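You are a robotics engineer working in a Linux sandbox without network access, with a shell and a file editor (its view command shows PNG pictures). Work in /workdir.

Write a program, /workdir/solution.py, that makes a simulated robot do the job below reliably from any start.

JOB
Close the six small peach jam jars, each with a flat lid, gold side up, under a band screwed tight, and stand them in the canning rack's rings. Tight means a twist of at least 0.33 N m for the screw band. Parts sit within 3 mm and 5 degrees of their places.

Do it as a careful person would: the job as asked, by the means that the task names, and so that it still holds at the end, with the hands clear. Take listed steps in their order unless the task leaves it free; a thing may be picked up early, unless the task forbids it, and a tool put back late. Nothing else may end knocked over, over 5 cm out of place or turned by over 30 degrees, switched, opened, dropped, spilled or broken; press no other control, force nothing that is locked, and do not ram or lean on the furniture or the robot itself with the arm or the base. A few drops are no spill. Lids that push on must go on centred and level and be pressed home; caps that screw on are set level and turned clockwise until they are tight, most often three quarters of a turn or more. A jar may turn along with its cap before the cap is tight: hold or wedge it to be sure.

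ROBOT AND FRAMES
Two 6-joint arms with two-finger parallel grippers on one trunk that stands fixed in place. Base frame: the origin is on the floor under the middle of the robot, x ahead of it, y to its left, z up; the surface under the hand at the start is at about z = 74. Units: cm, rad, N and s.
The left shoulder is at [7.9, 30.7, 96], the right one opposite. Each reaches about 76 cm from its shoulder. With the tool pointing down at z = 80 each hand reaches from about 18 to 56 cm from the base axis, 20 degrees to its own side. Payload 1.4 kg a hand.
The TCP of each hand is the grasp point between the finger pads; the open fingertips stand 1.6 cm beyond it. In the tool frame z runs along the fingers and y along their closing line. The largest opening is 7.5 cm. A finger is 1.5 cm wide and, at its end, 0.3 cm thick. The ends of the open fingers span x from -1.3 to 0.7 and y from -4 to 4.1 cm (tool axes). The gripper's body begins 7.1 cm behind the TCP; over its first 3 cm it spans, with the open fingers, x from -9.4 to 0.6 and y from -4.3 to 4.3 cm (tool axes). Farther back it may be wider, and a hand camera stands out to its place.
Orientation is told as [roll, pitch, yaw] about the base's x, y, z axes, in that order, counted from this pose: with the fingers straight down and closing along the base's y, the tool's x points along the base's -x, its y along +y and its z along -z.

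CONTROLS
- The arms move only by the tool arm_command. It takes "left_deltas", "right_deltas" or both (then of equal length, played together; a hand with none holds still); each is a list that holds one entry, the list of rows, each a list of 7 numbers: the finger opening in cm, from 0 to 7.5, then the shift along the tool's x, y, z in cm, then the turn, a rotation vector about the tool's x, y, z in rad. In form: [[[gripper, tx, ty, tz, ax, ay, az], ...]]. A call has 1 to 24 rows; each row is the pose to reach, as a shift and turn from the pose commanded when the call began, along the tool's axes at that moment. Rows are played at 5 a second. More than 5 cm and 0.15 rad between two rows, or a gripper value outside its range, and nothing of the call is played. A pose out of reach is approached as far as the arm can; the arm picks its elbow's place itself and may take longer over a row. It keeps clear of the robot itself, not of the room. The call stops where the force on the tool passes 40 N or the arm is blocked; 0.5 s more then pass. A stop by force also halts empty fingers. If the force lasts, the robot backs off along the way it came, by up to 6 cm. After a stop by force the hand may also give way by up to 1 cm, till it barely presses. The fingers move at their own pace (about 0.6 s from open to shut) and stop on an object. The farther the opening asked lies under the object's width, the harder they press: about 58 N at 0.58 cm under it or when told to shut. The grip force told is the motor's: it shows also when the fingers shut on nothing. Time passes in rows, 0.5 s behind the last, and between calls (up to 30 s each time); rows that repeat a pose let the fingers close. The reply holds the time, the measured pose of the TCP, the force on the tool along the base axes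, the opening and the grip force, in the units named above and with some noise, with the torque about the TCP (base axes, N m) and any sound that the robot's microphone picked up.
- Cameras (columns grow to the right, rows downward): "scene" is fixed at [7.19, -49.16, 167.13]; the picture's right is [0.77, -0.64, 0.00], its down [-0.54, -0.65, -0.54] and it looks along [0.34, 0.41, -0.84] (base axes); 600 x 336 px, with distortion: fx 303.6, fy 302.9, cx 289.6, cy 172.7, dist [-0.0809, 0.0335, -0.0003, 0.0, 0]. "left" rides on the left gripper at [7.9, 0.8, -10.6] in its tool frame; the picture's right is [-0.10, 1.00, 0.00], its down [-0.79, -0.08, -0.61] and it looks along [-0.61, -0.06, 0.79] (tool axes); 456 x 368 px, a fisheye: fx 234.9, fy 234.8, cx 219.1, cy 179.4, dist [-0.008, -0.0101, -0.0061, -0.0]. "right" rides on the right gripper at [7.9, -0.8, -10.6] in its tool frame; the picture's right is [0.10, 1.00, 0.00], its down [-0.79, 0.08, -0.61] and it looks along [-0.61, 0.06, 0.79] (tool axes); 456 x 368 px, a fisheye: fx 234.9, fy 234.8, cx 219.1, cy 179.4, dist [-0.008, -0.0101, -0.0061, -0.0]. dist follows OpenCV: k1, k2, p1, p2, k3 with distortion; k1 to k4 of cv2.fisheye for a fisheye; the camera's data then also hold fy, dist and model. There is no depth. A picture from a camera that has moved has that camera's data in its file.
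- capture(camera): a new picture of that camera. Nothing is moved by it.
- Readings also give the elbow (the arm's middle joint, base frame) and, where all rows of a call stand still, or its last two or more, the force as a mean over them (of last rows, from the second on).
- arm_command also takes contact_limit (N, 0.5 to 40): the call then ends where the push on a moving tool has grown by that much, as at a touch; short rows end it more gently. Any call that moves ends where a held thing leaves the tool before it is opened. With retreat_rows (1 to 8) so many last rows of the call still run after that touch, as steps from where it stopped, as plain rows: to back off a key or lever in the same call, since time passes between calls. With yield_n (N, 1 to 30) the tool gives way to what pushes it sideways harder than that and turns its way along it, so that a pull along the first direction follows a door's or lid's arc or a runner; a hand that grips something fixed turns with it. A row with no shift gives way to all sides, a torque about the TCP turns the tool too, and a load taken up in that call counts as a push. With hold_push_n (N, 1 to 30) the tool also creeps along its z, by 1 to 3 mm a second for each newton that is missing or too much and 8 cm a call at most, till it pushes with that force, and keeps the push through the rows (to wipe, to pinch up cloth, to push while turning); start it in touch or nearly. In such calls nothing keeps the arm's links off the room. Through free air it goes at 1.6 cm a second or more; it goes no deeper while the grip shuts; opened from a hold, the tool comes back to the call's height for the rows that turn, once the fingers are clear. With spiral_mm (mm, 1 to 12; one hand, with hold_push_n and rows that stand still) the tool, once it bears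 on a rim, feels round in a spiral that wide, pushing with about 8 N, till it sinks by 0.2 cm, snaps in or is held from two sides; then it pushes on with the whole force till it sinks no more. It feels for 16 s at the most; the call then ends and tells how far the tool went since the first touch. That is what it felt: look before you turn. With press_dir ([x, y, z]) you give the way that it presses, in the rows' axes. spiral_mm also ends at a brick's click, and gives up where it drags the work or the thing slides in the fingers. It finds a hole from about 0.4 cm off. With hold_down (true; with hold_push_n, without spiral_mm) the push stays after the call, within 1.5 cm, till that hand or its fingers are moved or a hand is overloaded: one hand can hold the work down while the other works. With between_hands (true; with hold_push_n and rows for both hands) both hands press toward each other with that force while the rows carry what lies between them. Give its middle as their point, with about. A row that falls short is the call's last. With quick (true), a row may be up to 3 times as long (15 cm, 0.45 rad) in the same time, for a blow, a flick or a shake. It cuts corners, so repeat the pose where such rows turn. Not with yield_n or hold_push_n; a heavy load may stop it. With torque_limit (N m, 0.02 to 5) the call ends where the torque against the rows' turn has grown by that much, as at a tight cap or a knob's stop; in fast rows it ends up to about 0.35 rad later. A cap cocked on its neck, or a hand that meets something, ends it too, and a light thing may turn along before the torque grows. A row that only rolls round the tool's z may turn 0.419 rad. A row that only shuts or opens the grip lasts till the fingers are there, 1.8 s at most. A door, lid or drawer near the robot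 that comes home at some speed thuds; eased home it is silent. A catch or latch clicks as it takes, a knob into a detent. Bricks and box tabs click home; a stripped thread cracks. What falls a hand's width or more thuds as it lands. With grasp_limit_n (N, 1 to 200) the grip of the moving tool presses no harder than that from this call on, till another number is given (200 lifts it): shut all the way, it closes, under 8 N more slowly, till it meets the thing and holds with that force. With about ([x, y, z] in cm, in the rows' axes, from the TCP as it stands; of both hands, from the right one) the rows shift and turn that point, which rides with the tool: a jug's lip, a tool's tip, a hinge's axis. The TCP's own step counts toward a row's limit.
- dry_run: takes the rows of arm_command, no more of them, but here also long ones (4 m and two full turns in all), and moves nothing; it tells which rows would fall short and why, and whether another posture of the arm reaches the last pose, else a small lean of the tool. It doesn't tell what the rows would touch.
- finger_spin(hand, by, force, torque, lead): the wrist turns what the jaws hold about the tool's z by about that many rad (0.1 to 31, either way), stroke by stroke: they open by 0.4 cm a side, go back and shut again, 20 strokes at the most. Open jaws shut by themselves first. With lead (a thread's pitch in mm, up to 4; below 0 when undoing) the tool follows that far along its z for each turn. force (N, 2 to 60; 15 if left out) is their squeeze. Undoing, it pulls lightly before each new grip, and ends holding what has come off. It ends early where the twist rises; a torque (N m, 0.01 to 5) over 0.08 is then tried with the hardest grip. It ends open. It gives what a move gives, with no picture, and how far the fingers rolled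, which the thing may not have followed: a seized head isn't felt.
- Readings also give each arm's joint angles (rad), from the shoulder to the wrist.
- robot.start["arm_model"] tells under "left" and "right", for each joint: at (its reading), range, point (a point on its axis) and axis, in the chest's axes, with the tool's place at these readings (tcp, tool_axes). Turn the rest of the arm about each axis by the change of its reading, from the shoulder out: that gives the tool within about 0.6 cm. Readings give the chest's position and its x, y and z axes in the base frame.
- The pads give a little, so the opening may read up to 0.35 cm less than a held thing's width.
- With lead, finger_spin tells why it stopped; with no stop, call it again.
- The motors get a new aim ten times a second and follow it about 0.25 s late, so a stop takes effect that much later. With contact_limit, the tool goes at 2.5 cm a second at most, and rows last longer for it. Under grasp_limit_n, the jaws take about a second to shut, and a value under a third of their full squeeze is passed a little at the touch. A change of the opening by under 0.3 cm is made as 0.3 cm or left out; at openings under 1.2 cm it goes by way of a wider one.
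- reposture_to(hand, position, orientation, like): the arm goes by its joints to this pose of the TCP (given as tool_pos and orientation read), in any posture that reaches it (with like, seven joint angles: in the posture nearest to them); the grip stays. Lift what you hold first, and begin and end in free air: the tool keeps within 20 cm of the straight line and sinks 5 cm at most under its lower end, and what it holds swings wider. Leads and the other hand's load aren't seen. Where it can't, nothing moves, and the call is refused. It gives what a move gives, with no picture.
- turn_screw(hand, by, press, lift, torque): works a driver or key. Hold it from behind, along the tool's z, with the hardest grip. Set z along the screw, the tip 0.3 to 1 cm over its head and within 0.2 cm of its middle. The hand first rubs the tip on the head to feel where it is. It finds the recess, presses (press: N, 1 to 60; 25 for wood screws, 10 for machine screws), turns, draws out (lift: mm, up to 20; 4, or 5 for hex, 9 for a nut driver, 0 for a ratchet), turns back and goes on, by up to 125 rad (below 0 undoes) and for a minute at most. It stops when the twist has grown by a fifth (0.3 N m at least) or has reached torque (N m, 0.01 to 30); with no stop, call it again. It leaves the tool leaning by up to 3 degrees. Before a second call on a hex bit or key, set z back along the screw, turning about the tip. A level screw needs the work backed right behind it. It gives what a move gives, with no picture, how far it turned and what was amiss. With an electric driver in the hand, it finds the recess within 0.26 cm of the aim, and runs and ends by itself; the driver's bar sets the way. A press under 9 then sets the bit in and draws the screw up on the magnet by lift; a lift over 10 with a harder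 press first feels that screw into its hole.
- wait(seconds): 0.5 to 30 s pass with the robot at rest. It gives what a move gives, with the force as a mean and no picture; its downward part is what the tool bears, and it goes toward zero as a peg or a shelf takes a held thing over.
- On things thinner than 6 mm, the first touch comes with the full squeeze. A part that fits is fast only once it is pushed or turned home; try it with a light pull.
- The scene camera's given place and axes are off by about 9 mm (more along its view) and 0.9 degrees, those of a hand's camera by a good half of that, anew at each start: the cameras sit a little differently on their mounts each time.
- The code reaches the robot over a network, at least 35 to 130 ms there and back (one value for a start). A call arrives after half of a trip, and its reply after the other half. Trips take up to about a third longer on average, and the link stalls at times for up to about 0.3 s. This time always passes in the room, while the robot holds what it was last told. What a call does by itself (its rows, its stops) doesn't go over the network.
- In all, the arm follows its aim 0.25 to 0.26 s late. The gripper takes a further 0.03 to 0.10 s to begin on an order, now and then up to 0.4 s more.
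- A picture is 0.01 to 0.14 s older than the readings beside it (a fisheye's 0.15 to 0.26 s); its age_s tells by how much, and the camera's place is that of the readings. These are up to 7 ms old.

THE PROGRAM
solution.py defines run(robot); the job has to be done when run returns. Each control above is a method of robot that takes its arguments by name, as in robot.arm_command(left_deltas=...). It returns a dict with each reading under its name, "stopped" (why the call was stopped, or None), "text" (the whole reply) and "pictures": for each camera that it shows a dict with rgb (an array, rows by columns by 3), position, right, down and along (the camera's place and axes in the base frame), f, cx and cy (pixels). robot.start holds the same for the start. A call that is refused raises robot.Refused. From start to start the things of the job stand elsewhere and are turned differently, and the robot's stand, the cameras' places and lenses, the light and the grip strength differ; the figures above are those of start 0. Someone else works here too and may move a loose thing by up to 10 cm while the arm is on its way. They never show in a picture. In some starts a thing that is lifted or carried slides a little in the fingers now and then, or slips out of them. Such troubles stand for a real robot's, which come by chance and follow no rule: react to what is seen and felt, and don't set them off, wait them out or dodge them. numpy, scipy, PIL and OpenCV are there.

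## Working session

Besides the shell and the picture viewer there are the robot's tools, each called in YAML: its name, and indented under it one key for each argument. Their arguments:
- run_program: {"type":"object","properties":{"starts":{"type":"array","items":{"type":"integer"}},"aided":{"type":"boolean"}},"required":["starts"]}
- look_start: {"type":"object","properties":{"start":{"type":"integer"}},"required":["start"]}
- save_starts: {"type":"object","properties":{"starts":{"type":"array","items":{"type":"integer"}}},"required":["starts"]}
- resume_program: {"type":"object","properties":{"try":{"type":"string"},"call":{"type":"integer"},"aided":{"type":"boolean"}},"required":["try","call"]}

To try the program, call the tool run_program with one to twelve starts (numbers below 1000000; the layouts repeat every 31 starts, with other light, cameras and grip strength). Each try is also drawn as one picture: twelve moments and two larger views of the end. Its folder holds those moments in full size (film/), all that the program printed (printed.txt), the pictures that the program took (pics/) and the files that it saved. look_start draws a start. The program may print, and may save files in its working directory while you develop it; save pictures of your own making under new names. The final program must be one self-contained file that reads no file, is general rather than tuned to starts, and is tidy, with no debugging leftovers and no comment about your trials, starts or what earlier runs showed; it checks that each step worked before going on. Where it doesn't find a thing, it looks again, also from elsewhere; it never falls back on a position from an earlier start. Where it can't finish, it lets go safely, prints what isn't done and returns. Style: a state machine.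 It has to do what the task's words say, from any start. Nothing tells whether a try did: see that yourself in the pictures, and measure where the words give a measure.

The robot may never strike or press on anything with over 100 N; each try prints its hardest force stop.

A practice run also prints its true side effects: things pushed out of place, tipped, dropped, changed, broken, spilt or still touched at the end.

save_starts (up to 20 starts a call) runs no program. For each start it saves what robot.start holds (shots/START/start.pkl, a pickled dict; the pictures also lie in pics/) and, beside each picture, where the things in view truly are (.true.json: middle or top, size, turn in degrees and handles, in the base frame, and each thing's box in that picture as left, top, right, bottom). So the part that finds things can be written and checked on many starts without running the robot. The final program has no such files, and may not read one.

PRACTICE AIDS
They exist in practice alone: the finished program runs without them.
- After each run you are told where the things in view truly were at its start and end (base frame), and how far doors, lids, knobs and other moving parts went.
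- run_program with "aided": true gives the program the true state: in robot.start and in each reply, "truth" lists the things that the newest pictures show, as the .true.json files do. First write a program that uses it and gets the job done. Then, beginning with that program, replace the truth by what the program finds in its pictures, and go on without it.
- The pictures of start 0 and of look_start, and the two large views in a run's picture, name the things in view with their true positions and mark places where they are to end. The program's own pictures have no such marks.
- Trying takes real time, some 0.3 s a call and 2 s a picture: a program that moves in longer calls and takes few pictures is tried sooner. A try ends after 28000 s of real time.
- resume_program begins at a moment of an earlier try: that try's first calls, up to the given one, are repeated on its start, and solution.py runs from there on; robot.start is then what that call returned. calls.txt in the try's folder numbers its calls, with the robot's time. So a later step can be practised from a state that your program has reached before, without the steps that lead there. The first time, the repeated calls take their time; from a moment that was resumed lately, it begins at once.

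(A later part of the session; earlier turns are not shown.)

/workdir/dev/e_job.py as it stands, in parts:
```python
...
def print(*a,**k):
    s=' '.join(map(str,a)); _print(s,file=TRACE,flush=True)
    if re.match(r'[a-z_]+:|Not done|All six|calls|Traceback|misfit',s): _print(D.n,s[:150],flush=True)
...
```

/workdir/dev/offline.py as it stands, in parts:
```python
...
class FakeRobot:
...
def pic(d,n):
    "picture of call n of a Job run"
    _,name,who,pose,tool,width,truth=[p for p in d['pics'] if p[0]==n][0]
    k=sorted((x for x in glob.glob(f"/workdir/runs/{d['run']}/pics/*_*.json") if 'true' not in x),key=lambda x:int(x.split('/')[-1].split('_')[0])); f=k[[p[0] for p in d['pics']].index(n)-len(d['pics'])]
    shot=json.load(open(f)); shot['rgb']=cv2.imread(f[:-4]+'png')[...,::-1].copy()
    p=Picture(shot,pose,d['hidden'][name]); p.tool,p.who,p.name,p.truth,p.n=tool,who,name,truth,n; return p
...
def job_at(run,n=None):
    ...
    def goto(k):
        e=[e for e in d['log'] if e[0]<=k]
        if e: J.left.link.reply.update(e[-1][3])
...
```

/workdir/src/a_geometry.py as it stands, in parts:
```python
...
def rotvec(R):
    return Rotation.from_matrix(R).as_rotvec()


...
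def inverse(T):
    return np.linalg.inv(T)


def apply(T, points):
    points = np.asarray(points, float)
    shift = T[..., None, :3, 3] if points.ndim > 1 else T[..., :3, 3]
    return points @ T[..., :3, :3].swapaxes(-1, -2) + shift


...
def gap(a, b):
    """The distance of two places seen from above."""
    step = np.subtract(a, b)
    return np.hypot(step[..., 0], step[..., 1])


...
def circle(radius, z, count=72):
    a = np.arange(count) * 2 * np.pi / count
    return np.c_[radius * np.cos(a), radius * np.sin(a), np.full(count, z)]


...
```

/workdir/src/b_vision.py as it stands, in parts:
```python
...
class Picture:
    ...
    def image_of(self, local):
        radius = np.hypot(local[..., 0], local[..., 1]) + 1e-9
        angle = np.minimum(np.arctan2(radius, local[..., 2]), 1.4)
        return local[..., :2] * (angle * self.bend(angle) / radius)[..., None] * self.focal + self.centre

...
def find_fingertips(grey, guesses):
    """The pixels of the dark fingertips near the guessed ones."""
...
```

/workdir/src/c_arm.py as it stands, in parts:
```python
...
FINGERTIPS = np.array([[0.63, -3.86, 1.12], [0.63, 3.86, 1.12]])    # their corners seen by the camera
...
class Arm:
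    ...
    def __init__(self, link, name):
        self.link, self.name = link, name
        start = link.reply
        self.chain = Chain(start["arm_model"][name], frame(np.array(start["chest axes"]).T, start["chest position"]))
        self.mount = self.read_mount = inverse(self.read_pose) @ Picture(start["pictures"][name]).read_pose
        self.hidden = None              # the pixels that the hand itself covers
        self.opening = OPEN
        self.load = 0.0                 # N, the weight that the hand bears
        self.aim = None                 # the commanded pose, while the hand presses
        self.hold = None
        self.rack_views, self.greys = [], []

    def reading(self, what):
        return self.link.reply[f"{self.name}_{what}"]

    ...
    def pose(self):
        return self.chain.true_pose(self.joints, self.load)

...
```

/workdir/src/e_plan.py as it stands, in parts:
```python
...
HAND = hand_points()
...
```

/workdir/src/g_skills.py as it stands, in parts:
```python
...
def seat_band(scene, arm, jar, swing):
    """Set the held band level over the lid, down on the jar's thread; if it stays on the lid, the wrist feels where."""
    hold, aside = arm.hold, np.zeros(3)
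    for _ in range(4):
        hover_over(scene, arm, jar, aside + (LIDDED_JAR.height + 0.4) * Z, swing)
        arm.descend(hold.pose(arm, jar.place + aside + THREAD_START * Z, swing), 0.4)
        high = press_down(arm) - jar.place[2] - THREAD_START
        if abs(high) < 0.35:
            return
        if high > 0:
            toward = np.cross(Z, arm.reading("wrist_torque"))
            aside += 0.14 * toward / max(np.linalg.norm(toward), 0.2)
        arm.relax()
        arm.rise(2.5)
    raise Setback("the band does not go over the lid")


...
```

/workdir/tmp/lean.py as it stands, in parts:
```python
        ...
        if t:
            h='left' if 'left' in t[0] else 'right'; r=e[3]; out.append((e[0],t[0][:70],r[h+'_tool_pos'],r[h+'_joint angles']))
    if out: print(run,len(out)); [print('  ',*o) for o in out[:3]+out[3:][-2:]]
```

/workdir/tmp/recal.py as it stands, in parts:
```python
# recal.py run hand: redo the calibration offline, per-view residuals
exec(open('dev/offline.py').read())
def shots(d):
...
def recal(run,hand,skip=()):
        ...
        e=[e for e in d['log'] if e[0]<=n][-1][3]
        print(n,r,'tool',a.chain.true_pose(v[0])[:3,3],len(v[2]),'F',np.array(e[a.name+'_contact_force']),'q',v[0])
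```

```bash
cd /workdir && cat src/a_geometry.py | sed -n 60,204p; python3 - <<'EOF'
exec(open('dev/offline.py').read())
J=job_at('048_start13',1070)
for n in (1093,1094,1095,1097,1100,1102,1103,1106):
    J.goto(n); a=J.right
    print(n,a.joints,a.reading('joint angles'),a.pose[:3,3],a.reading('contact_force'),a.reading('wrist_torque'),J.left.link.reply['text'][:60].replace('\n',' '))
print([ (j['range']) for j in J.left.link.reply['arm_model']['right']['joints']] if 'joints' in J.left.link.reply['arm_model']['right'] else J.left.link.reply['arm_model']['right'])
EOF
```

```text
def turned(T, R):
    """T turned where it is."""
    return frame(R @ T[:3, :3], T[:3, 3])


def tool_axes(heading, lean=0.0, spin=0.0):
    """The tool pointing down, leant forward towards heading and spun clockwise about its own axis."""
    return about("z", heading) @ about("y", -lean) @ TOOL_DOWN @ about("z", spin)


def between(A, B, share):
    turn = np.multiply.outer(share, rotvec(B[:3, :3] @ A[:3, :3].T))
    return frame(Rotation.from_rotvec(turn).as_matrix() @ A[:3, :3], A[:3, 3] + np.multiply.outer(share, (B - A)[:3, 3]))


def gap(a, b):
    """The distance of two places seen from above."""
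    step = np.subtract(a, b)
    return np.hypot(step[..., 0], step[..., 1])


def ramp(values, low, high):
    return np.clip((values - low) / (high - low), 0, 1)


def circle(radius, z, count=72):
    a = np.arange(count) * 2 * np.pi / count
    return np.c_[radius * np.cos(a), radius * np.sin(a), np.full(count, z)]


# ---------------------------------------------------------------- kinematics

JOINTS = [0, 1, 3, 4, 5, 6]
SAG = np.radians([0.0, 0.035, 0.03, 0.3, 0.0, 0.0])             # give of the links, per N m
STIFFNESS = np.array([80.0, 80.0, 80.0, 10.0, 10.0, 10.0])      # of the motors, N m per rad
PINCH = np.array([-0.3, 0.0, 1.2])                              # between the fingertips, in the tool's frame
WEIGHTS = np.array([11.0, 9.0, 4.0, 7.0])                       # N, at the elbow, the wrist, its centre and the hand
BORNE = np.array([[0] * 4, [1] * 4, [0, 1, 1, 1], [0, 0, 1, 1], [0] * 4, [0] * 4])     # by which joints


class Chain:
    """One arm's kinematics: a turn about the vertical, three pitches in that plane, and the wrist's yaw and roll.

    The joints' angles are those of the motors; offsets, sag and base tell how the arm truly stands."""

    def __init__(self, model, chest):
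        points = apply(chest, np.array(model["point"])[JOINTS])
        axes = np.array(model["axis"])[JOINTS] @ chest[:3, :3].T
        U, _, V = np.linalg.svd(np.array(model["tool_axes"]).T)
        tool = chest @ frame(U @ V, model["tcp"])
        centre = points[5] + axes[5] * ((points[4] - points[5]) @ axes[5])
        self.shoulder, self.centre = points[0], apply(inverse(tool), centre)
        flat = self.in_plane(np.vstack([points[1:4], centre]))
        upper, fore, wrist = np.diff(flat)
        self.root = flat[0]
        self.lengths = np.array([abs(upper), abs(fore), wrist * np.exp(1j * self.wrist_angles(tool)[2])])
        q = self.read_joints(tool)
        signs = np.sign(np.sum(self.links(q)[1] * axes, axis=1))
        spans = np.array(model["range"])[JOINTS] - np.array(model["at"])[JOINTS, None]
        self.low, self.high = q + np.sort(signs[:, None] * spans).T
        self.offsets, self.base = np.zeros(6), np.eye(4)

    def heading_to(self, place):
        return np.arctan2(place[..., 1] - self.shoulder[1], place[..., 0] - self.shoulder[0])

    def distance_to(self, place):
        return gap(place, self.shoulder)

    def in_plane(self, place):
        """A place in the arm's upright plane, as a complex number."""
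        return self.distance_to(place) + 1j * (place[..., 2] - self.shoulder[2])

    def wrist_angles(self, T):
        """For a pose of the tool: the wrist's centre in the arm's plane, its heading, and the pitch, yaw and roll."""
        centre = apply(T, self.centre)
        heading = self.heading_to(centre)
        M = about("z", -heading) @ T[..., :3, :3] @ TOOL_DOWN
        return (self.in_plane(centre), heading, np.arctan2(M[..., 0, 2], M[..., 2, 2]),
                -np.arcsin(np.clip(M[..., 1, 2], -1, 1)), np.arctan2(M[..., 1, 0], M[..., 1, 1]))

    def read_joints(self, T):
        """The angles at which the tool reads this pose; the elbow is straight where it is too far."""
        centre, heading, pitch, yaw, roll = self.wrist_angles(T)
        upper, fore, wrist = self.lengths
        span = centre - wrist * np.exp(-1j * pitch) - self.root
        elbow = np.arccos(np.clip(((abs(span) ** 2 - upper ** 2 - fore ** 2) / (2 * upper * fore)).real, -1, 1))
        shoulder = np.angle((upper + fore * np.exp(-1j * elbow)) / span)
        return np.stack([heading, shoulder, elbow, pitch - shoulder - elbow, yaw, roll], axis=-1)

    def links(self, q):
        """The tool's pose as it reads at these angles, and each joint's axis and place."""
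        pitches = np.cumsum(q[..., 1:4], axis=-1)
        flat = self.root + np.cumsum(self.lengths * np.exp(-1j * pitches), axis=-1)
        flat = np.concatenate([np.broadcast_to([0, self.root], flat[..., :2].shape), flat, flat[..., 2:]], axis=-1)
        plane = about("z", q[..., 0])
        points = self.shoulder + flat.real[..., None] * plane[..., None, :, 0] + flat.imag[..., None] * Z
        yawed = plane @ about("y", pitches[..., 2]) @ about("x", q[..., 4])
        R = yawed @ about("z", q[..., 5]) @ TOOL_DOWN
        axes = np.stack([plane[..., 2], *[plane[..., 1]] * 3, yawed[..., 0], yawed[..., 2]], axis=-2)
        return frame(R, points[..., 5, :] - R @ self.centre), axes, points

    def read_pose(self, q):
        return self.links(q)[0]

    def levers(self, q):
        """The torques on the joints (N m): of the arm's weight, of a newton on the fingertips, and of a twist."""
        T, axes, points = self.links(q)
        masses = np.concatenate([points[..., 2:5, :], apply(T, [[-4.0, 0.0, -10.0], PINCH])], axis=-2)
        arms = (masses[..., None, :, :] - points[..., None, :]) / 100
        lever = axes[..., 1, None] * arms[..., 0] - axes[..., 0, None] * arms[..., 1]
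        return (lever[..., :4] * BORNE) @ WEIGHTS, lever[..., 4], -axes[..., 2]

    def sag(self, q, load):
        own, tip, _ = self.levers(q)
        return SAG * (own + np.asarray(load)[..., None] * tip)

    def aim(self, q, push, twist=0.0):
        """The pose to command for the fingertips to stay at q, pressing down (N) and twisting clockwise (N m)."""
        _, tip, turn = self.levers(q)
        return self.read_pose(q + (np.asarray(push)[..., None] * tip + twist * turn) / STIFFNESS)

    def true_pose(self, q, load=0.0):
        return self.base @ self.read_pose(q + self.offsets + self.sag(q, load))

    def true_joints(self, T, load=0.0):
        q = self.read_joints(inverse(self.base) @ T) - self.offsets
        return q - self.sag(q - self.sag(q, load), load)

    def give(self, T, load):
        """How far the soft joints let the hand sink under a load at this pose."""
        q = self.read_joints(inverse(self.base) @ T)
        return np.linalg.norm((self.aim(q, -load) - self.read_pose(q))[..., :3, 3], axis=-1)

    def bend(self, T):
        return self.read_joints(inverse(self.base) @ T)[..., 2]

    def reaches(self, T, margin=0.07, bend=0.25):
        """Whether the arm gets to a pose, clear of its joints' ends and with its elbow this bent."""
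        q = self.read_joints(inverse(self.base) @ T)
        slack = np.minimum(q - self.offsets - self.low, self.high - q + self.offsets).min(axis=-1)
        return (slack > margin) & (q[..., 2] + np.minimum(-self.offsets[2], 0) > bend)


1093 [-0.21 -1.6   1.8  -0.22  0.04 -0.02] [-0.209, -0.031, 0.0, 2.039, 1.11, 1.534, 0.023] [ 29.58 -34.95  93.66] [1.0, -0.3, 0.4] [0.0, 0.02, 0.0] time: 2000.8 left_tool_pos: [26.41, 44.51, 96.67] left_orien
1094 [-0.22 -1.69  2.14 -0.46  0.04  0.01] [-0.22, -0.12, 0.0, 2.377, 0.866, 1.532, -0.007] [ 25.22 -34.38  87.47] [3.5, -0.7, 1.8] [0.07, 0.57, 0.02] time: 2003.1 left_tool_pos: [26.41, 44.51, 96.67] left_orien
1095 [-0.22 -1.67  2.16 -0.52  0.04  0.01] [-0.22, -0.096, 0.0, 2.396, 0.815, 1.532, -0.007] [ 25.6  -34.46  86.59] [0.4, -1.2, 0.5] [0.03, 0.03, -0.01] time: 2004.9 left_tool_pos: [26.41, 44.51, 96.67] left_orien
1097 [-0.22 -1.66  2.16 -0.52  0.04  0.01] [-0.218, -0.091, 0.0, 2.4, 0.808, 1.532, -0.012] [ 25.55 -34.42  86.36] [4.0, -1.4, 3.4] [0.21, 0.8, 0.04] time: 2007.6 left_tool_pos: [26.41, 44.51, 96.67] left_orien
1100 [-0.22 -1.66  2.16 -0.52  0.04  0.01] [-0.22, -0.089, 0.0, 2.4, 0.808, 1.532, -0.01] [ 25.53 -34.43  86.35] [5.6, -1.6, 4.3] [0.33, 1.22, 0.14] time: 2011.7 left_tool_pos: [26.4, 44.51, 96.67] left_orient
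1102 [-0.22 -1.66  2.16 -0.52  0.04  0.01] [-0.218, -0.091, 0.0, 2.402, 0.806, 1.532, -0.01] [ 25.58 -34.44  86.37] [6.5, -2.1, 6.2] [0.33, 1.37, 0.14] time: 2013.6 left_tool_pos: [26.4, 44.51, 96.67] left_orient
1103 [-0.22 -1.66  2.16 -0.52  0.04  0.01] [-0.218, -0.091, 0.0, 2.402, 0.806, 1.532, -0.01] [ 25.58 -34.44  86.37] [6.5, -2.1, 6.2] [0.33, 1.37, 0.14] time: 2013.6 left_tool_pos: [26.4, 44.51, 96.67] left_orient
1106 [-0.22 -1.72  2.08 -0.36  0.04  0.  ] [-0.218, -0.145, 0.0, 2.316, 0.967, 1.534, -0.003] [ 25.06 -34.31  89.41] [0.0, -0.2, -0.2] [-0.03, -0.02, -0.01] time: 2019.0 left_tool_pos: [26.4, 44.51, 96.67] left_orient
{'at': [0.00227, 0.0637, 0.0, 1.69489, 1.37968, 1.55439, -0.01169], 'range': [[-2.58309, 3.01942], [-1.53589, 2.05949], [0.0, 0.0], [0.03491, 3.05433], [-1.53589, 1.53589], [0.03491, 3.10669], [-2.05949, 2.05949]], 'point': [[6.0, -30.0, -4.09], [8.0, -29.99, 0.0], [8.0, -29.99, 0.0], [9.68, -29.99, 26.35], [34.87, -29.93, 27.67], [38.85, -29.93, 20.28], [34.91, -29.88, 16.74]], 'axis': [[0.0, 0.0, 1.0], [-0.0022, 1.0, 0.0], [0.0, 0.0, 0.0], [-0.0022, 1.0, 0.0], [-0.0022, 1.0, 0.0], [-1.0, -0.0022, -0.0033], [0.0033, 0.0164, -0.9999]], 'slides': [False, False, False, False, False, False, False], 'tcp': [30.55, -29.72, 3.62], 'tool_axes': [[-0.9999, -0.014, -0.0035], [-0.014, 0.9998, 0.0164], [0.0033, 0.0164, -0.9999]]}
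```

```bash
cd /workdir && cat src/e_plan.py
```

```text
# ---------------------------------------------------------------- planning grips and ways

COUNT = 6
RING_TOP = TABLE + 3.2
TABLE_SPACE = (45.0, 0.0), 100.0, TABLE + 11.5      # a column that holds all the things, wherever they are
RINGS = np.array([[x, y, RACK_FLOOR - PLATE] for x in (-9.65, 0.0, 9.65) for y in (-4.8, 4.8)])
HOLD = np.array([-0.3, 0.0, 0.75])          # a held thing's axis goes through this point of the tool,
LID_HOLD = np.array([0.1, 0.0, 1.35])       # and a lid's through this one
PRESS = 8.0                                 # N, on a band while it finds its thread
TIP_CORNERS = np.array([[0.65, 0.0, 1.6], [-1.0, 0.0, 1.6]])
SIGHT = np.array([-0.26, 0.0, 0.966])       # the middle of the camera's clear view, in the tool's axes,
SIGHT_PAST = np.array([-0.14, 0.0, 0.99])   # and of its view past a held thing
LEANS = (0.3, 0.45, 0.15, 0.6, 0.75, 0.0, 0.9, 1.05, 1.2, -0.15, -0.3, -0.45, -0.6)
SWINGS = np.array([0.0, 0.25, -0.25, 0.5, -0.5, 0.8, -0.8, 1.1, -1.1, 1.45, -1.45, 1.8, -1.8])
LEAST_BEND, EASY_BEND = 0.3, 0.9            # of the elbow: a stretched arm moves and feels less exactly
FULL_STROKE = np.linspace(1.9, -1.9, 20)


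def hand_points():
    """Points on the open hand with its wrist and camera, in the tool's frame."""
    points = [(x, 0.0, -12.4) for x in (0.0, 2.0, 4.0, 6.0)]
    points += product((6.9, 9.7), (-2.2, 0.0, 2.2), (-13.7, -10.8))
    for z, back, side in ((1.6, -1.0, 4.1), (0.0, -2.3, 4.3), (-2.0, -3.9, 4.7), (-3.5, -5.4, 5.4),
                          (-5.0, -9.4, 7.2), (-7.0, -9.4, 7.2), (-9.0, -9.4, 4.5)):
        across = (-side, side) if z > -4 else np.linspace(-side, side, 5)
        points += product(np.linspace(back, 0.65, int((0.65 - back) / 2.5) + 2), across, [z])
    wrist = [circle(r, z, 8) - [4.4, 0, 0] for r, z in ((3, -13), (3, -17), (3.5, -21), (4.5, -25), (4.5, -29))]
    return np.vstack([points, *wrist])


HAND = hand_points()
LEEWAY = np.minimum(0.05 + 0.15 * (1.6 - HAND[:, 2]), 0.9)


def ledge_room(points, ledge):
    return np.maximum(points[..., 0] - ledge, np.abs(points[..., 2] - np.mean(LEDGE_LEVELS)) - np.ptp(LEDGE_LEVELS) / 2)


def body_room(points):
    """How far each point is from the ledge and the arms' feet, where the robot itself takes them to be."""
    x, y, z = np.moveaxis(points, -1, 0)
    return np.minimum(ledge_room(points, LEDGE), np.maximum(np.hypot(x - 6, np.abs(y) - 30) - 7.1, z - 102))


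class Hold:
    """A thing and its pose in the tool's frame."""

    def __init__(self, thing, lean, tip=None):
        self.thing, self.lean = thing, lean
        R = tool_axes(0.0, lean)
        if tip is None:
            tip = thing.kind.tip if thing.place[2] > BOARD else max(thing.kind.tip, 0.1)
        point = LID_HOLD if thing.kind is FLAT_LID and lean > 0 else HOLD
        self.in_tool = frame(R.T, point + R[2] * (min((TIP_CORNERS - point) @ R[2]) - tip))
        self.origin = None              # the place and the swing at which it was taken
        self.slid = 0.0                 # how much lower it may hang

    def pose(self, arm, place, swing):
        """The tool's pose with the thing upright at this place, swung off the line from the shoulder."""
        return frame(about("z", arm.chain.heading_to(place) + swing), place) @ inverse(self.in_tool)

    @property
    def points(self):
        kind = self.thing.kind
        return apply(self.in_tool, np.vstack([circle(kind.radius, z, 12) for z in np.linspace(0, kind.height, 3)]))


@dataclass
class Move:
    """A plan to carry a thing to a place."""
    arm: Arm
    hold: Hold
    pick: float         # the tool's swing where it takes the thing
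    place: np.ndarray
    drop: float         # and where it puts it


def covered_kind(known, looks_banded, spare_bands):
    """How far on a covered jar is. A band is hard to tell from afar, so the number of loose ones must agree."""
    if known is OPEN_JAR or (known is BANDED_JAR and not looks_banded and spare_bands > 0):
        return LIDDED_JAR
    return BANDED_JAR if known is LIDDED_JAR and looks_banded and spare_bands < 0 else known


class Scene:
    """What stands on the table and round it, and the free ways between."""

    def __init__(self):
        self.rack, self.ledge = upright([60.0, 8.0, PLATE]), LEDGE      # until they are measured
        self.things = []
        self.lost = []                  # jars that the last survey has missed
        self.posts = []
        self.barriers = []              # upright columns to keep out of: place, radius and top
        self.footholds = []             # every place where a thing has stood: the table is there

    def of(self, *kinds):
        return [thing for thing in self.things if thing.kind in kinds]

    @property
    def rings(self):
        return apply(self.rack, RINGS)

    def ring_at(self, place):
        return next((ring for ring in self.rings if gap(ring, place) < 2.0), None)

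    def standing(self, place):
        """The place at the nearest of the levels on which things stand there."""
        levels = np.array([TABLE if self.ring_at(place) is None else RACK_FLOOR, POST, TABLE + LID_SEAT])
        return np.r_[place[:2], levels[np.argmin(np.abs(levels - place[2]))]]

    @property
    def front(self):
        """From this x on, a carried thing is surely over the table."""
        return min((mark[0] for mark in self.footholds + self.posts), default=0.0) - 1.0

    def update(self, known, seen):
        """Take over what a survey has found, with what is known of those things."""
        jars = [thing for thing in seen if thing.kind in JARS][:COUNT]
        spare_bands = sum(thing.kind is SCREW_BAND for thing in seen) - sum(old.kind in JARS[:2] for old in known)
        for thing in sorted(seen, key=lambda thing: min((gap(thing.place, old.place) for old in known), default=0)):
            alike = [old for old in known if old.kind is thing.kind or (old.kind in JARS and thing.kind in JARS)]
            old = min(alike, key=lambda old: gap(old.place, thing.place), default=None)
            if old is None or gap(old.place, thing.place) > 12.0:
                old = Thing(BANDED_JAR if thing.kind is CLOSED_JAR else thing.kind, thing.place)
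            known = [other for other in known if other is not old]
            if thing.kind in JARS[1:]:
                thing.kind = covered_kind(old.kind, thing.kind is CLOSED_JAR, spare_bands)
            thing.troubles, thing.off = old.troubles, old.off if gap(old.place, thing.place) < 0.8 else None
        for jar in jars:
            jar.place[2] = TABLE if self.ring_at(jar.place) is None else RACK_FLOOR
        self.things, self.lost = jars, [old for old in known if old.kind in JARS][:COUNT - len(jars)]
        for kind, count in self.needs().items():
            self.things += [thing for thing in seen if thing.kind is kind][:count]
        for thing in self.things:
            marks = self.posts if thing.place[2] > BOARD else self.footholds
            if all(gap(thing.place, mark) > 3.0 for mark in marks):
                marks.append(thing.place)

    def needs(self):
        """How many loose lids and bands there must be."""
        return {FLAT_LID: COUNT - len(self.of(*JARS[1:])), SCREW_BAND: COUNT - len(self.of(*JARS[2:]))}

    @property
    def complete(self):
        return len(self.of(*JARS)) == COUNT and all(len(self.of(kind)) >= count for kind, count in self.needs().items())

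    @contextmanager
    def keeping_out(self, place, radius, top):
        self.barriers.append((place, radius, top))
        try:
            yield
        finally:
            self.barriers.pop()

    @contextmanager
    def supposing(self, thing, place, kind=None):
        """For planning ahead: the scene with one thing elsewhere, or further on."""
        before = thing.place, thing.kind
        thing.place, thing.kind = place, kind or thing.kind
        try:
            yield
        finally:
            thing.place, thing.kind = before

    def room(self, points, without=None, floor=True):
        """How far each point is from the nearest obstacle, but for the thing left out."""
        x, y, z = np.moveaxis(points, -1, 0).copy()
        along, across, _ = np.moveaxis(np.abs(apply(inverse(self.rack), points)), -1, 0)
        rack = np.minimum(np.maximum(along - 14.2, across - 9.2), np.maximum(along - 17, across - 4))
        room = np.minimum.reduce([
            np.maximum(rack, z - RING_TOP),
            ledge_room(points, self.ledge),
            np.maximum(np.interp(y, *self.back()) + 0.4 * (z - TABLE) - x, np.abs(y - self.rack[1, 3]) - 38),
            z - TABLE + (0 if floor else 99)])
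        columns = [(thing.place, thing.radius, thing.top[2]) for thing in self.things if thing is not without]
        columns += [(post, 6.3, BOARD) for post in self.posts] + [((6, side), 6.4, 106.0) for side in (-30, 30)]
        low, high = np.array([[x.min(), y.min(), z.min()], [x.max(), y.max(), z.max()]]) + [[-3], [3]]
        for (u, v, *_), radius, top in columns + self.barriers:
            if low[2] < top and low[0] - radius < u < high[0] + radius and low[1] - radius < v < high[1] + radius:
                room = np.minimum(room, np.maximum(np.sqrt((x - u) ** 2 + (y - v) ** 2) - radius, z - top))
        return room

    def back(self):
        """For each y, the x up to which the table is free: the card stands behind the rack and the things."""
        ys = np.arange(-60.0, 80.0, 2.0)
        marks = np.array([self.rack[:3, 3], *self.footholds, *self.posts])
        behind_things = np.where(np.abs(ys[:, None] - marks[:, 1]) < 11, marks[:, 0] + 6.0, 0).max(axis=1)
        return ys, np.maximum(behind_things, self.rack[0, 3] + np.abs(self.rack[0, :2]) @ [16.0, 9.2] + 5.5)

    def allows(self, arm, poses, without=None, margin=0.0, bend=LEAST_BEND, push=0.0):
        """For each run of poses: whether the arm reaches them all and the hand touches nothing there.

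        The robot also refuses aims that lie in its own body, as they may while the hand presses."""
        good = arm.chain.reaches(poses, bend=bend).all(axis=-1)
        if good.any():
            poses = poses[good].reshape(-1, 4, 4)
            free = self.room(apply(poses, HAND), without) >= LEEWAY + margin
            free &= body_room(apply(arm.chain.aim(arm.chain.true_joints(poses), push), HAND)) > 0.1 * push
            good[good] = free.reshape(good.sum(), -1).all(axis=1)
        return good

    def swings(self, arm, hold, place, **demands):
        """The swings at which the hand can come down to hold a thing at this place, and lift it."""
        heights = np.linspace(0, max(self.lift(place), hold.thing.kind.hover) + 0.8, 3)
        poses = np.stack([raised(hold.pose(arm, place, SWINGS), height) for height in heights], axis=1)
        return list(SWINGS[self.allows(arm, poses, hold.thing, **demands)])

    def lead(self, arm, hold, swing):
        """How far in front of a band, or behind it, the fingers can come down: they only just span its middle."""
        goal, kind = hold.pose(arm, hold.thing.place, swing), hold.thing.kind
        leads = np.outer([2.5, 2.0, -3.2, 1.5, 0.0] if kind.radius > 3.5 else [0.0], np.cross(goal[:3, 1], Z))
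        ways = shifted(goal, leads[:, None] + np.outer([kind.hover + 0.5, kind.height - kind.tip - 0.6], Z))
        return next(iter(leads[self.allows(arm, ways, hold.thing, bend=0.55)]), leads[-1])

    def stroke(self, arm, hold, place, without, height=0.0, **demands):
        """The longest clockwise run of swings through which the hand can turn what it holds at this place."""
        poses = hold.pose(arm, place, FULL_STROKE)
        good = self.allows(arm, np.stack([poses, raised(poses, height)], axis=1), without, **demands)
        runs = np.split(np.arange(len(good)), np.flatnonzero(~good))
        return max((list(FULL_STROKE[run[good[run]]]) for run in runs), key=len)

    def lifted(self, arm, hold, place, swing):
        """The pose at which a thing is just clear of its place, and of the ledge."""
        forward = max(0.0, self.ledge + hold.thing.kind.radius + 1.8 - place[0])
        return shifted(hold.pose(arm, place, swing), [forward, 0.0, self.lift(place)])

    def lift(self, place):
        return 2.5 if self.ring_at(place) is None else RING_TOP + 1.3 - RACK_FLOOR

    def clearance(self, poses, ends, hold, spare=1.8):
        """For each pose of a way: whether the hand and its load have room to spare, and whether they at least pass."""
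        points, load = (HAND, None) if hold is None else (np.vstack([HAND, hold.points]), hold.thing)
        least, room = (self.room(apply(T, points), load).min(axis=-1) for T in (ends, poses))
        travelled = np.linalg.norm(poses[..., None, :3, 3] - ends[:, :3, 3], axis=-1)
        return [room + 0.15 >= np.minimum(wish, spare) for wish in ((least + 0.15 * travelled).min(axis=-1), least.min())]

    def low_route(self, arm, start, goal, hold):
        """The rows that carry a jar close over the table, round the other jars rather than over them, or None."""
        chain, jar, ends = arm.chain, hold.thing, np.array([start, goal])
        held = ends @ hold.in_tool
        places = held[:, :3, 3]
        if jar.kind not in JARS or places[:, 2].max() > RING_TOP + 2.5 or gap(*places) < 3.0:
            return None
        swings = np.angle((held[:, 0, 0] + 1j * held[:, 1, 0]) / np.exp(1j * chain.heading_to(places)))

        def poses_at(spots):
            behind, ahead = gap(spots, places[0]), gap(spots, places[1])
            return hold.pose(arm, spots, (swings[0] * ahead + swings[1] * behind) / (ahead + behind))

        cells = AREA[::4, ::4] + (RING_TOP + 1.8) * Z
        free = (cells[..., 0] > self.front) & chain.reaches(poses_at(cells), margin=0.2)
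        free |= gap(cells[:, :, None], places).min(axis=-1) < 3.0
        costs = np.full(free.shape, np.inf)
        low, high = (self.clearance(poses_at(cells[free] + rise * Z), ends, hold)[0] for rise in (0.0, 7.5))
        costs[free] = np.select([low, high], [1.0, 8.0], 60.0)
        path = cheapest_path(cells, costs + 2 * ramp(self.room(cells + 6 * Z, jar), 7.5, 5.0), *places)
        if path is None:
            return None
        levels, run = np.arange(2.5, 17.0, 0.5), np.r_[0, np.cumsum(gap(path[1:], path[:-1]))]
        path[:, 2] = TABLE
        roomy = self.clearance(poses_at(path[:, None] + levels[:, None] * Z), ends, hold)[0]
        needs = np.where(roomy, levels[0], levels + 0.5).max(axis=1)
        path[:, 2] += np.max(needs - 0.8 * np.maximum(np.abs(run - run[:, None]) - 2.0, 0), axis=1)

        def way(share):
            return poses_at(np.stack([np.interp(share * run[-1], run, values) for values in path.T], axis=-1))

        first, last = way(np.array([0.0, 1.0]))
        rows = np.vstack([line(start, first, 1.5), paced(way, 2.0), line(last, goal, 1.5)])
        passable = chain.reaches(rows, 0.02, 0.15) & self.clearance(rows, ends, hold, 1.3)[1]
        return rows if passable.all() and roomy[:, -1].all() else None

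    def route(self, arm, start, goal, hold=None):
        """The rows of the lowest free way over the things from start to goal, or None."""
        chain, ends = arm.chain, np.array([start, goal])
        heavy = hold is not None and hold.thing.kind in JARS
        radii = chain.distance_to(ends[:, :3, 3])

        def over(T, level, limit):
            """T at this level, drawn in to this radius and leant forward as far as the reach demands."""
            out, radius = (T[:3, 3] - chain.shoulder) * [1, 1, 0], chain.distance_to(T[:3, 3])
            place = [*(chain.shoulder + out * np.clip(radius, 23, limit) / radius)[:2], level]
            leans = np.outer(np.arange(0.0, 0.35 if heavy else 0.8, 0.1), np.cross(out, Z) / radius)
            poses = frame(Rotation.from_rotvec(leans).as_matrix() @ T[:3, :3], place)
            return next(iter(poses[chain.reaches(poses, margin=0.02, bend=0.2)]), None)

        def straight_up(T, level):
            """A load is raised and lowered straight, so that it would fall back on its place if it slipped."""
            poses = raised(T, np.linspace(level - T[2, 3], 0, 8) if hold else [0.0])
            return next(iter(poses[chain.reaches(poses, margin=0.02, bend=0.2)]), T)

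        makeshifts = []
        for rise, limit in [(None, 99), *product((0, 3, 6, 9, 12, 16), (99, 60, 52, 44, 36))]:
            if radii.max() < limit < 99:
                continue
            marks, level = [start, goal], ends[:, 2, 3].max() + (rise or 0)
            if rise is not None:
                marks[1:1] = straight_up(start, level), *(over(T, level, limit) for T in ends), straight_up(goal, level)
                if any(T is None for T in marks):
                    continue
            marks = [A for A, B in zip(marks, marks[1:]) if A is start or np.linalg.norm((B - A)[:3, 3]) > 0.5] + [goal]
            marks[1:-1] = [T for T in marks[1:-1] if np.linalg.norm((T - start)[:3, 3]) > 0.5]
            rows = np.vstack([arm.sweep(A, B, 2.5 if heavy else 3.5) for A, B in zip(marks, marks[1:])])
            roomy, passable = map(all, self.clearance(rows, ends, hold))
            over_table = hold is None or rows[:, 0, 3].min() > min(self.front, *ends[:, 0, 3]) - 1.0
            if roomy and over_table:
                return rows
            if passable:
                makeshifts.append((not roomy, not over_table, len(makeshifts), rows))
        return min(makeshifts)[-1] if makeshifts else None

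    def viewpoints(self, arm, thing, distance, axes):
        """Free poses from which the camera sees the thing's top unhidden; those with the given axes first."""
        lean, swing = np.array(sorted(product(LEANS, SWINGS), key=lambda wish: abs(wish[0] - 0.1) + 0.4 * abs(wish[1]))).T
        R = np.repeat([*axes, *tool_axes(arm.chain.heading_to(thing.place) + swing, lean)], 2, axis=0)
        sights = np.outer(np.resize([distance, distance + 7], len(R)), SIGHT_PAST if arm.hold else SIGHT) + arm.mount[:3, 3]
        poses = frame(R, thing.top - np.einsum("nij,nj->ni", R, sights))
        for T in poses[arm.chain.reaches(poses)]:
            rays = np.linspace(thing.top + circle(2.5, 0, 6), apply(T, arm.mount[:3, 3]), 20)[3:]
            if self.allows(arm, T[None, None], margin=1.2)[0] and self.room(rays, thing).min() > 0:
                yield T

    def spots(self, thing):
        """Free places on the table for a thing, with the room to spare round it."""
        low, high = np.min(self.footholds + self.posts, axis=0), np.max(self.footholds + self.posts, axis=0)
        low[0] = min(low[0], self.rack[0, 3] - np.abs(self.rack[0, :2]) @ [14.0, 9.2] + 3.0)
        xs, ys = np.arange(low[0] - 0.5, high[0], 1.0), np.arange(low[1], high[1], 1.0)
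        places = np.stack(np.meshgrid(xs, ys, [TABLE]), -1).reshape(-1, 3)
        spare = np.minimum(self.room(places - 9 * Z, thing, floor=False), places[:, 0] - self.ledge) - thing.kind.radius
        return places[spare > 1.0], spare[spare > 1.0]

    def moves(self, arms, thing, places):
        """For each of these places in turn, the handiest move of the thing to it, if one of the arms can manage it.

        After trouble with the thing, it is gripped another way."""
        def handy(arm, hold, place):
            swings = np.array(self.swings(arm, hold, place))
            poses = raised(hold.pose(arm, place, swings), 4.0)
            stretch = np.maximum(EASY_BEND - arm.chain.bend(poses), 0)
            return sorted(zip(0.6 * np.abs(swings) + 2.5 * stretch + 0.5 * ~arm.can_halt(poses, hold), swings))[:3]

        grips = [(arm, hold, handy(arm, hold, thing.place)) for arm, hold in product(arms, [Hold(thing, lean) for lean in LEANS])]
        grips = [grip for grip in grips if grip[2]]
        ideal = 0.3 if thing.kind in JARS else 0.0      # flat things are measured best from straight above
        for place in places if grips else ():
            options = [(a + b + abs(hold.lean - ideal) + 0.2 * arms.index(arm), Move(arm, hold, pick, place, drop))
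                       for arm, hold, picks in grips for (a, pick), (b, drop) in product(picks, handy(arm, hold, place))]
            found = {}
            for _, move in sorted(options, key=lambda option: option[0])[:20 + 10 * (thing.troubles % 3)]:
                if len(found) <= thing.troubles % 3 and (move.arm, move.hold) not in found and self.has_route(move):
                    found[move.arm, move.hold] = move
            yield from list(found.values())[-1:]

    def has_route(self, move):
        arm, hold = move.arm, move.hold
        ends = self.lifted(arm, hold, hold.thing.place, move.pick), self.lifted(arm, hold, move.place, move.drop)
        return self.route(arm, *ends, hold) is not None


def cheapest_path(cells, costs, start, goal):
    """A smooth line from start to goal through a grid of cells that cost this much to cross, or None."""
    here, there = (np.unravel_index(np.argmin(gap(cells, end)), costs.shape) for end in (start, goal))
    steps, totals = np.hypot(*np.mgrid[-1:2, -1:2]), np.full(costs.shape, np.inf)
    totals[there] = 0.0
    for _ in range(2 * max(costs.shape)):
        totals = np.minimum(totals, grey_erosion(totals, structure=-steps) + costs - 1)
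    if np.isinf(totals[here]):
        return None
    path, totals = [start], np.pad(totals, 1, constant_values=np.inf)
    while here != there:
        around = totals[here[0]:here[0] + 3, here[1]:here[1] + 3] + np.where(steps > 0, steps, np.inf)
        here = tuple(np.add(here, np.unravel_index(np.argmin(around), (3, 3))) - 1)
        path.append(goal if here == there else cells[here])
    chord = np.linspace(start, goal, len(path))
    bow = gaussian_filter1d(np.vstack([-(path - chord)[:0:-1], path - chord, -(path - chord)[-2::-1]]), 1.5, axis=0)
    return chord + bow[len(path) - 1:2 * len(path) - 1]


def best_apart(places, costs, count, apart=3.0):
    """The cheapest places that are not too near each other."""
    for _ in range(count):
        if not np.isfinite(costs).any():
            return
        place = places[np.argmin(costs)]
        costs = np.where(gap(places, place) < apart, np.inf, costs)
        yield place
```

```bash
cd /workdir && python3 - <<'EOF'
exec(open('dev/offline.py').read())
J=job_at('048_start13',1070); d=J.d
print(d['M'][:3,3], J.right.chain.base[:3,3], J.left.chain.base[:3,3], apply(J.right.chain.base,J.right.chain.shoulder), apply(inverse(d['M']),apply(J.right.chain.base,J.right.chain.shoulder)))
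J.goto(1100); a=J.right
for nm,T in (('true world',inverse(d['M'])@a.pose),('arm frame',inverse(a.chain.base)@a.pose),('read',a.read_pose)):
    P=apply(T,HAND); r=gap(P,[6,-30]); k=np.argsort(r)[:5]; print(nm,T[:3,3]); print(np.c_[r[k],P[k],HAND[k]])
EOF
grep -n "def find_ledge" -A22 src/d_things.py; ls runs/048_start13/film | head -20
```

```text
[1.91 0.32 0.  ] [ 0.02 -0.09  0.15] [ 2.58  0.42 -0.03] [  5.01 -30.04  92.15] [  3.48 -30.32  92.15]
225:def find_ledge(picture):
226-    """How far forward the plate under the arms reaches, from a picture taken above its edge, where it is darkest."""
227-    xs, ys = np.arange(12.0, 21.0, 0.1), picture.pose[1, 3] + np.arange(-16.0, 16.0)
228-    reaches = []
229-    for z in LEDGE_LEVELS:
230-        pixels = picture.project(np.stack(np.meshgrid(xs, ys, [z]), -1)[:, :, 0])
231-        bright = np.average(picture.sample(picture.bright, pixels), axis=0, weights=picture.sees(pixels) + 1e-6)
232-        reaches.append(xs[bright < 1.08 * bright.min()].max())
233-    return float(np.clip(min(reaches) + 0.4, LEDGE - 2, LEDGE + 2.2))
234-
235-
00_0s.png
01_53s.png
02_139s.png
03_223s.png
04_429s.png
05_664s.png
06_914s.png
07_1125s.png
08_1538s.png
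09_1894s.png
10_2455s.png
11_2619s.pngTraceback (most recent call last):
  File "<stdin>", line 6, in <module>
  File "/workdir/src/a_geometry.py", line 79, in gap
    step = np.subtract(a, b)
ValueError: operands could not be broadcast together with shapes (170,3) (2,) 
```

```bash
cd /workdir && python3 - <<'EOF'
exec(open('dev/offline.py').read())
J=job_at('048_start13',1070); d=J.d
J.goto(1100); a=J.right
for nm,T in (('mine',a.pose),('true world',inverse(d['M'])@a.pose),('arm frame',inverse(a.chain.base)@a.pose),('read',a.read_pose)):
    P=apply(T,HAND); r=gap(P,[6,-30,0]); k=np.argsort(r)[:4]; print(nm,T[:3,3]); print(np.c_[r[k],P[k],HAND[k]])
EOF
python3 - <<'EOF'
import cv2
im=cv2.imread('/workdir/runs/048_start13/film/09_1894s.png'); print(im.shape)
EOF
```

```text
mine [ 25.53 -34.43  86.35]
[[  8.32  14.11 -31.87  98.38   9.7    0.   -13.7 ]
 [  8.59  14.59 -29.72  98.38   9.7    2.2  -13.7 ]
 [  8.62  13.63 -34.02  98.38   9.7   -2.2  -13.7 ]
 [  8.77  14.55 -31.97  95.51   9.7    0.   -10.8 ]]
true world [ 24.07 -34.44  86.35]
[[  6.91  12.61 -32.03  98.38   9.7    0.   -13.7 ]
 [  7.06  13.06 -29.88  98.38   9.7    2.2  -13.7 ]
 [  7.36  13.05 -32.12  95.51   9.7    0.   -10.8 ]
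 [  7.44  12.16 -34.18  98.38   9.7   -2.2  -13.7 ]]
arm frame [ 26.41 -34.56  85.84]
[[  9.37  15.17 -31.91  98.03   9.7    0.   -13.7 ]
 [  9.57  14.67 -34.05  98.03   9.7   -2.2  -13.7 ]
 [  9.67  15.67 -29.77  98.02   9.7    2.2  -13.7 ]
 [  9.78  15.57 -32.01  95.16   9.7    0.   -10.8 ]]
read [ 23.63 -33.31  86.09]
[[  7.92  13.73 -31.75  99.55   9.7    0.   -13.7 ]
 [  7.99  13.81 -31.66  96.66   9.7    0.   -10.8 ]
 [  8.19  14.18 -29.6   99.64   9.7    2.2  -13.7 ]
 [  8.25  13.27 -33.9   99.47   9.7   -2.2  -13.7 ]]
(400, 640, 3)
```

View /workdir/runs/048_start13/film/10_2455s.png

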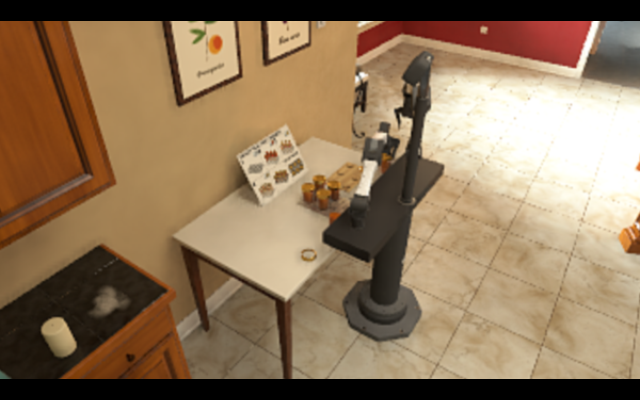

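```bash
cd /workdir && cat > tmp/t20.py <<'EOF'
import sys; A=sys.argv[1:]; __name__='x'; exec(open('tmp/recal.py').read())
ims=[]
for spec in A:
    run,hand=spec.split(':')
    d,a,rack,ns=recal(run,hand); P=pic(d,ns[-1]); grey=np.median(a.greys,axis=0)
    guess=P.image_of(apply(inverse(a.read_mount),FINGERTIPS)); tips=find_fingertips(grey,guess); now=P.image_of(apply(inverse(a.mount),FINGERTIPS))
    print(spec,'misfit %.2f'%a.misfit,'res',(now-tips).ravel(),'mount',a.mount[:3,3]-a.read_mount[:3,3],np.degrees(rotvec(a.mount[:3,:3]@a.read_mount[:3,:3].T)))
    im=cv2.resize(np.clip(grey/grey.max()*255,0,255).astype(np.uint8),None,fx=5,fy=5,interpolation=cv2.INTER_CUBIC); im=cv2.cvtColor(im,cv2.COLOR_GRAY2BGR)
    for u in tips: cv2.circle(im,tuple(np.round((u+.5)*5-.5).astype(int).tolist()),2,(0,0,255),-1)
    for u in now: cv2.circle(im,tuple(np.round((u+.5)*5-.5).astype(int).tolist()),2,(0,255,0),-1)
    ims.append(np.hstack([cv2.getRectSubPix(im,(240,240),((u+.5)*5).tolist()) for u in tips]))
cv2.imwrite('tmp/a.png',np.vstack([np.hstack(ims[i:i+2]) for i in range(0,len(ims),2)]))
EOF
python3 tmp/t20.py 048_start13:right 048_start44:right 048_start35:right 048_start13:left; grep -n "def find_fingertips" -A25 src/*.py | cut -d- -f3-
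```

```text
048_start13:right misfit 1.85 res [ 0.88  0.13 -2.69  0.22] mount [ 0.38 -0.13 -0.34] [-0.22 -0.42  0.53]
048_start44:right misfit 1.02 res [ 0.38  0.15 -0.11  0.04] mount [-0.01  0.32 -0.21] [-0.5  -0.07  0.58]
048_start35:right misfit 1.23 res [ 0.21  0.42  0.14 -0.29] mount [-0.08 -0.09  0.11] [ 0.07 -0.19 -0.38]
048_start13:left misfit 0.58 res [ 0.15  0.02 -0.08  0.1 ] mount [ 1.44  0.01 -1.31] [-0.73 -0.36  0.32]
src/b_vision.py:264:def find_fingertips(grey, guesses):
    """The pixels of the dark fingertips near the guessed ones."""
    tips = []
    for u, v in np.round(guesses).astype(int):
        window = cv2.resize(grey[v - 32:v + 40, u - 36:u + 36], None, fx=4, fy=4, interpolation=cv2.INTER_CUBIC)
        level = (np.percentile(window[-60:], 8) + np.percentile(window, 70)) / 2
        _, labels, boxes, _ = cv2.connectedComponentsWithStats((window < level).astype(np.uint8))
        rows, columns = np.nonzero(labels == 1 + np.argmax(boxes[1:, 4]))
        end = rows < rows.min() + 16
        tips.append([u - 36.375 + columns[end].mean() / 4, v - 32.375 + rows[end].mean() / 4])
    return np.array(tips)
```

View /workdir/tmp/a.png

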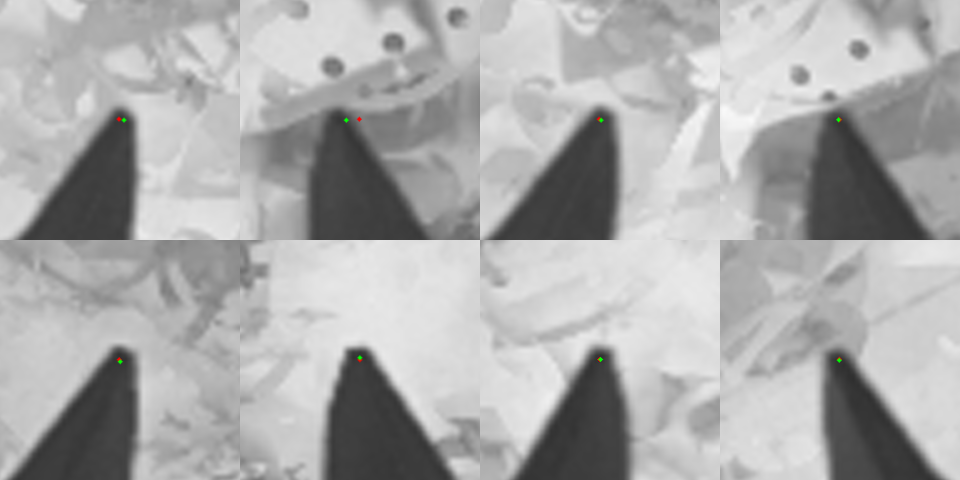

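```bash
cd /workdir && cat > tmp/t21.py <<'EOF'
import sys; A=sys.argv[1:]; __name__='x'; exec(open('tmp/recal.py').read())
for run in A:
  for hand in ('left','right'):
    d,a,rack,ns=recal(run,hand); P=pic(d,ns[-1]); guess=P.image_of(apply(inverse(a.read_mount),FINGERTIPS))
    T=[find_fingertips(np.percentile(a.greys,q,axis=0),guess) for q in (50,70,85)]
    print(run,hand,'misfit %.2f'%a.misfit,'res',(P.image_of(apply(inverse(a.mount),FINGERTIPS))-T[0]).ravel(),'70:',(T[1]-T[0]).ravel(),'85:',(T[2]-T[0]).ravel(),a.mount[:3,3]-a.read_mount[:3,3],np.degrees(a.chain.offsets[3:]),flush=True)
EOF
timeout 570 python3 tmp/t21.py $(cd runs; ls -d 048_*)
```

```text
048_start12 left misfit 0.67 res [-0.    0.03  0.07 -0.02] 70: [ 0.06 -0.01  0.07 -0.03] 85: [ 0.06 -0.    0.05 -0.05] [ 0.23  0.43 -0.16] [-0.44  1.08  3.41]
048_start12 right misfit 0.88 res [ 0.14  0.08 -0.01 -0.16] 70: [-0.01  0.02  0.01 -0.  ] 85: [-0.03  0.    0.    0.  ] [ 0.25 -0.72 -0.24] [ 1.19  0.4  -2.03]
048_start13 left misfit 0.58 res [ 0.15  0.02 -0.08  0.1 ] 70: [-0.03 -0.02 -0.13  0.13] 85: [-0.02 -0.01 -0.1   0.09] [ 1.44  0.01 -1.31] [-1.93  0.3  -0.84]
048_start13 right misfit 1.85 res [ 0.88  0.13 -2.69  0.22] 70: [ 0.12  0.18 -4.16  0.17] 85: [ 0.06  0.21 -4.12  0.19] [ 0.38 -0.13 -0.34] [-6.74 -2.44 -1.15]
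048_start19 left misfit 0.84 res [-0.03 -0.1  -0.12  0.11] 70: [-0.1  -0.14  0.05  0.24] 85: [-0.11  0.02  0.01  0.27] [ 0.09  0.11 -0.11] [0.95 1.69 2.27]
048_start19 right misfit 0.74 res [ 0.1   0.17  0.26 -0.21] 70: [0.04 0.01 0.02 0.03] 85: [ 0.1   0.05 -0.01  0.02] [-0.56  0.13 -0.14] [ 0.35 -0.16  0.11]
048_start33 left misfit 0.69 res [-0.06 -0.09 -0.21  0.18] 70: [-0.06  0.02 -0.09 -0.05] 85: [-0.06  0.01 -0.11 -0.21] [-0.42 -0.36  0.42] [1.63 0.63 0.69]
048_start33 right misfit 0.84 res [ 0.24  0.2   0.04 -0.13] 70: [ 0.12 -0.01 -0.26  0.14] 85: [ 0.11 -0.03 -0.25  0.16] [-0.09 -0.26 -0.11] [1.1  0.81 2.3 ]
048_start34 left misfit 0.60 res [-0.09 -0.13  0.11  0.  ] 70: [-0.03  0.   -0.09 -0.18] 85: [-0.03  0.04 -0.14 -0.4 ] [-0.18 -0.02 -0.06] [-0.4  -1.86  0.05]
048_start34 right misfit 1.00 res [ 0.34  0.29 -0.11 -0.07] 70: [ 0.02 -0.03  0.02 -0.02] 85: [ 0.04 -0.04  0.03 -0.03] [ 0.44  0.28 -0.52] [ 1.25 -2.27 -1.21]
048_start35 left misfit 0.66 res [-0.3  -0.1   0.04  0.01] 70: [-0.06 -0.04 -0.05 -0.01] 85: [-0.07 -0.04 -0.   -0.03] [-0.19 -0.75  0.71] [ 1.58 -0.2   2.56]
048_start35 right misfit 1.23 res [ 0.21  0.42  0.14 -0.29] 70: [ 0.07 -0.19  0.01 -0.01] 85: [ 0.05 -0.21 -0.01 -0.18] [-0.08 -0.09  0.11] [5.4  0.87 0.24]
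048_start36 left misfit 0.68 res [-0.    0.02  0.   -0.02] 70: [-0.02  0.17  0.01  0.06] 85: [-0.04  0.16 -0.08 -0.01] [ 0.24 -0.19 -0.1 ] [-1.48  1.73  0.93]
048_start36 right misfit 0.93 res [ 0.1   0.1  -0.16 -0.02] 70: [ 0.07 -0.02  0.3   0.44] 85: [ 0.05 -0.03  0.3   0.47] [-0.18  0.18  0.27] [-1.55  0.48 -0.1 ]
048_start37 left misfit 0.61 res [-0.05 -0.15 -0.17  0.19] 70: [-0.05 -0.   -0.06 -0.16] 85: [-0.06 -0.04 -0.11 -0.16] [-0.06  0.51  0.  ] [-0.24  0.62 -0.44]
048_start37 right misfit 0.86 res [ 0.11  0.07  0.04 -0.04] 70: [ 0.1  -0.03 -0.   -0.16] 85: [ 0.18 -0.23 -0.04 -0.19] [0.02 0.33 0.4 ] [-0.48  2.61 -1.55]
048_start40 left misfit 0.92 res [ 0.06 -0.   -0.09  0.13] 70: [-0.05 -0.06  0.01 -0.  ] 85: [-0.04 -0.06 -0.    0.01] [-0.46 -0.43  0.61] [ 5.28  2.   -0.4 ]
048_start40 right misfit 0.93 res [ 0.27  0.28 -0.2  -0.04] 70: [-0.01 -0.02  0.01 -0.03] 85: [-0.02 -0.02  0.02 -0.04] [-0.32  0.34  0.44] [4.92 0.2  0.38]
048_start42 left misfit 0.62 res [0.14 0.05 0.06 0.07] 70: [ 0.01 -0.05 -0.   -0.13] 85: [ 0.   -0.06 -0.02 -0.13] [0.27 0.53 0.11] [-3.24 -0.64 -1.9 ]
048_start42 right misfit 0.96 res [ 0.12  0.12 -0.07 -0.02] 70: [-0.   -0.01 -0.08 -0.04] 85: [ 0.02 -0.01 -0.12 -0.08] [ 0.35 -0.4   0.18] [-2.48  0.76  0.27]
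048_start43 left misfit 0.72 res [-0.14 -0.06  0.07  0.  ] 70: [-0.04 -0.02 -0.03 -0.03] 85: [-0.04 -0.02 -0.07 -0.03] [ 0.04  0.17 -0.22] [-0.43  1.07  3.22]
048_start43 right misfit 0.76 res [ 0.11  0.19  0.06 -0.18] 70: [-0.11  0.5   0.04 -0.  ] 85: [-0.08  0.51  0.06  0.01] [-0.5  -0.13  0.84] [ 1.29  0.33 -2.11]
048_start44 left misfit 0.61 res [ 0.21 -0.   -0.09  0.13] 70: [0.19 0.3  0.43 0.72] 85: [0.22 0.49 0.45 0.72] [-0.66  0.16  0.89] [-1.82  0.56 -0.62]
048_start44 right misfit 1.02 res [ 0.38  0.15 -0.11  0.04] 70: [ 0.08 -0.05 -0.05  0.7 ] 85: [ 0.09 -0.05 -0.07  0.68] [-0.01  0.32 -0.21] [-6.62 -2.45 -0.9 ]
```

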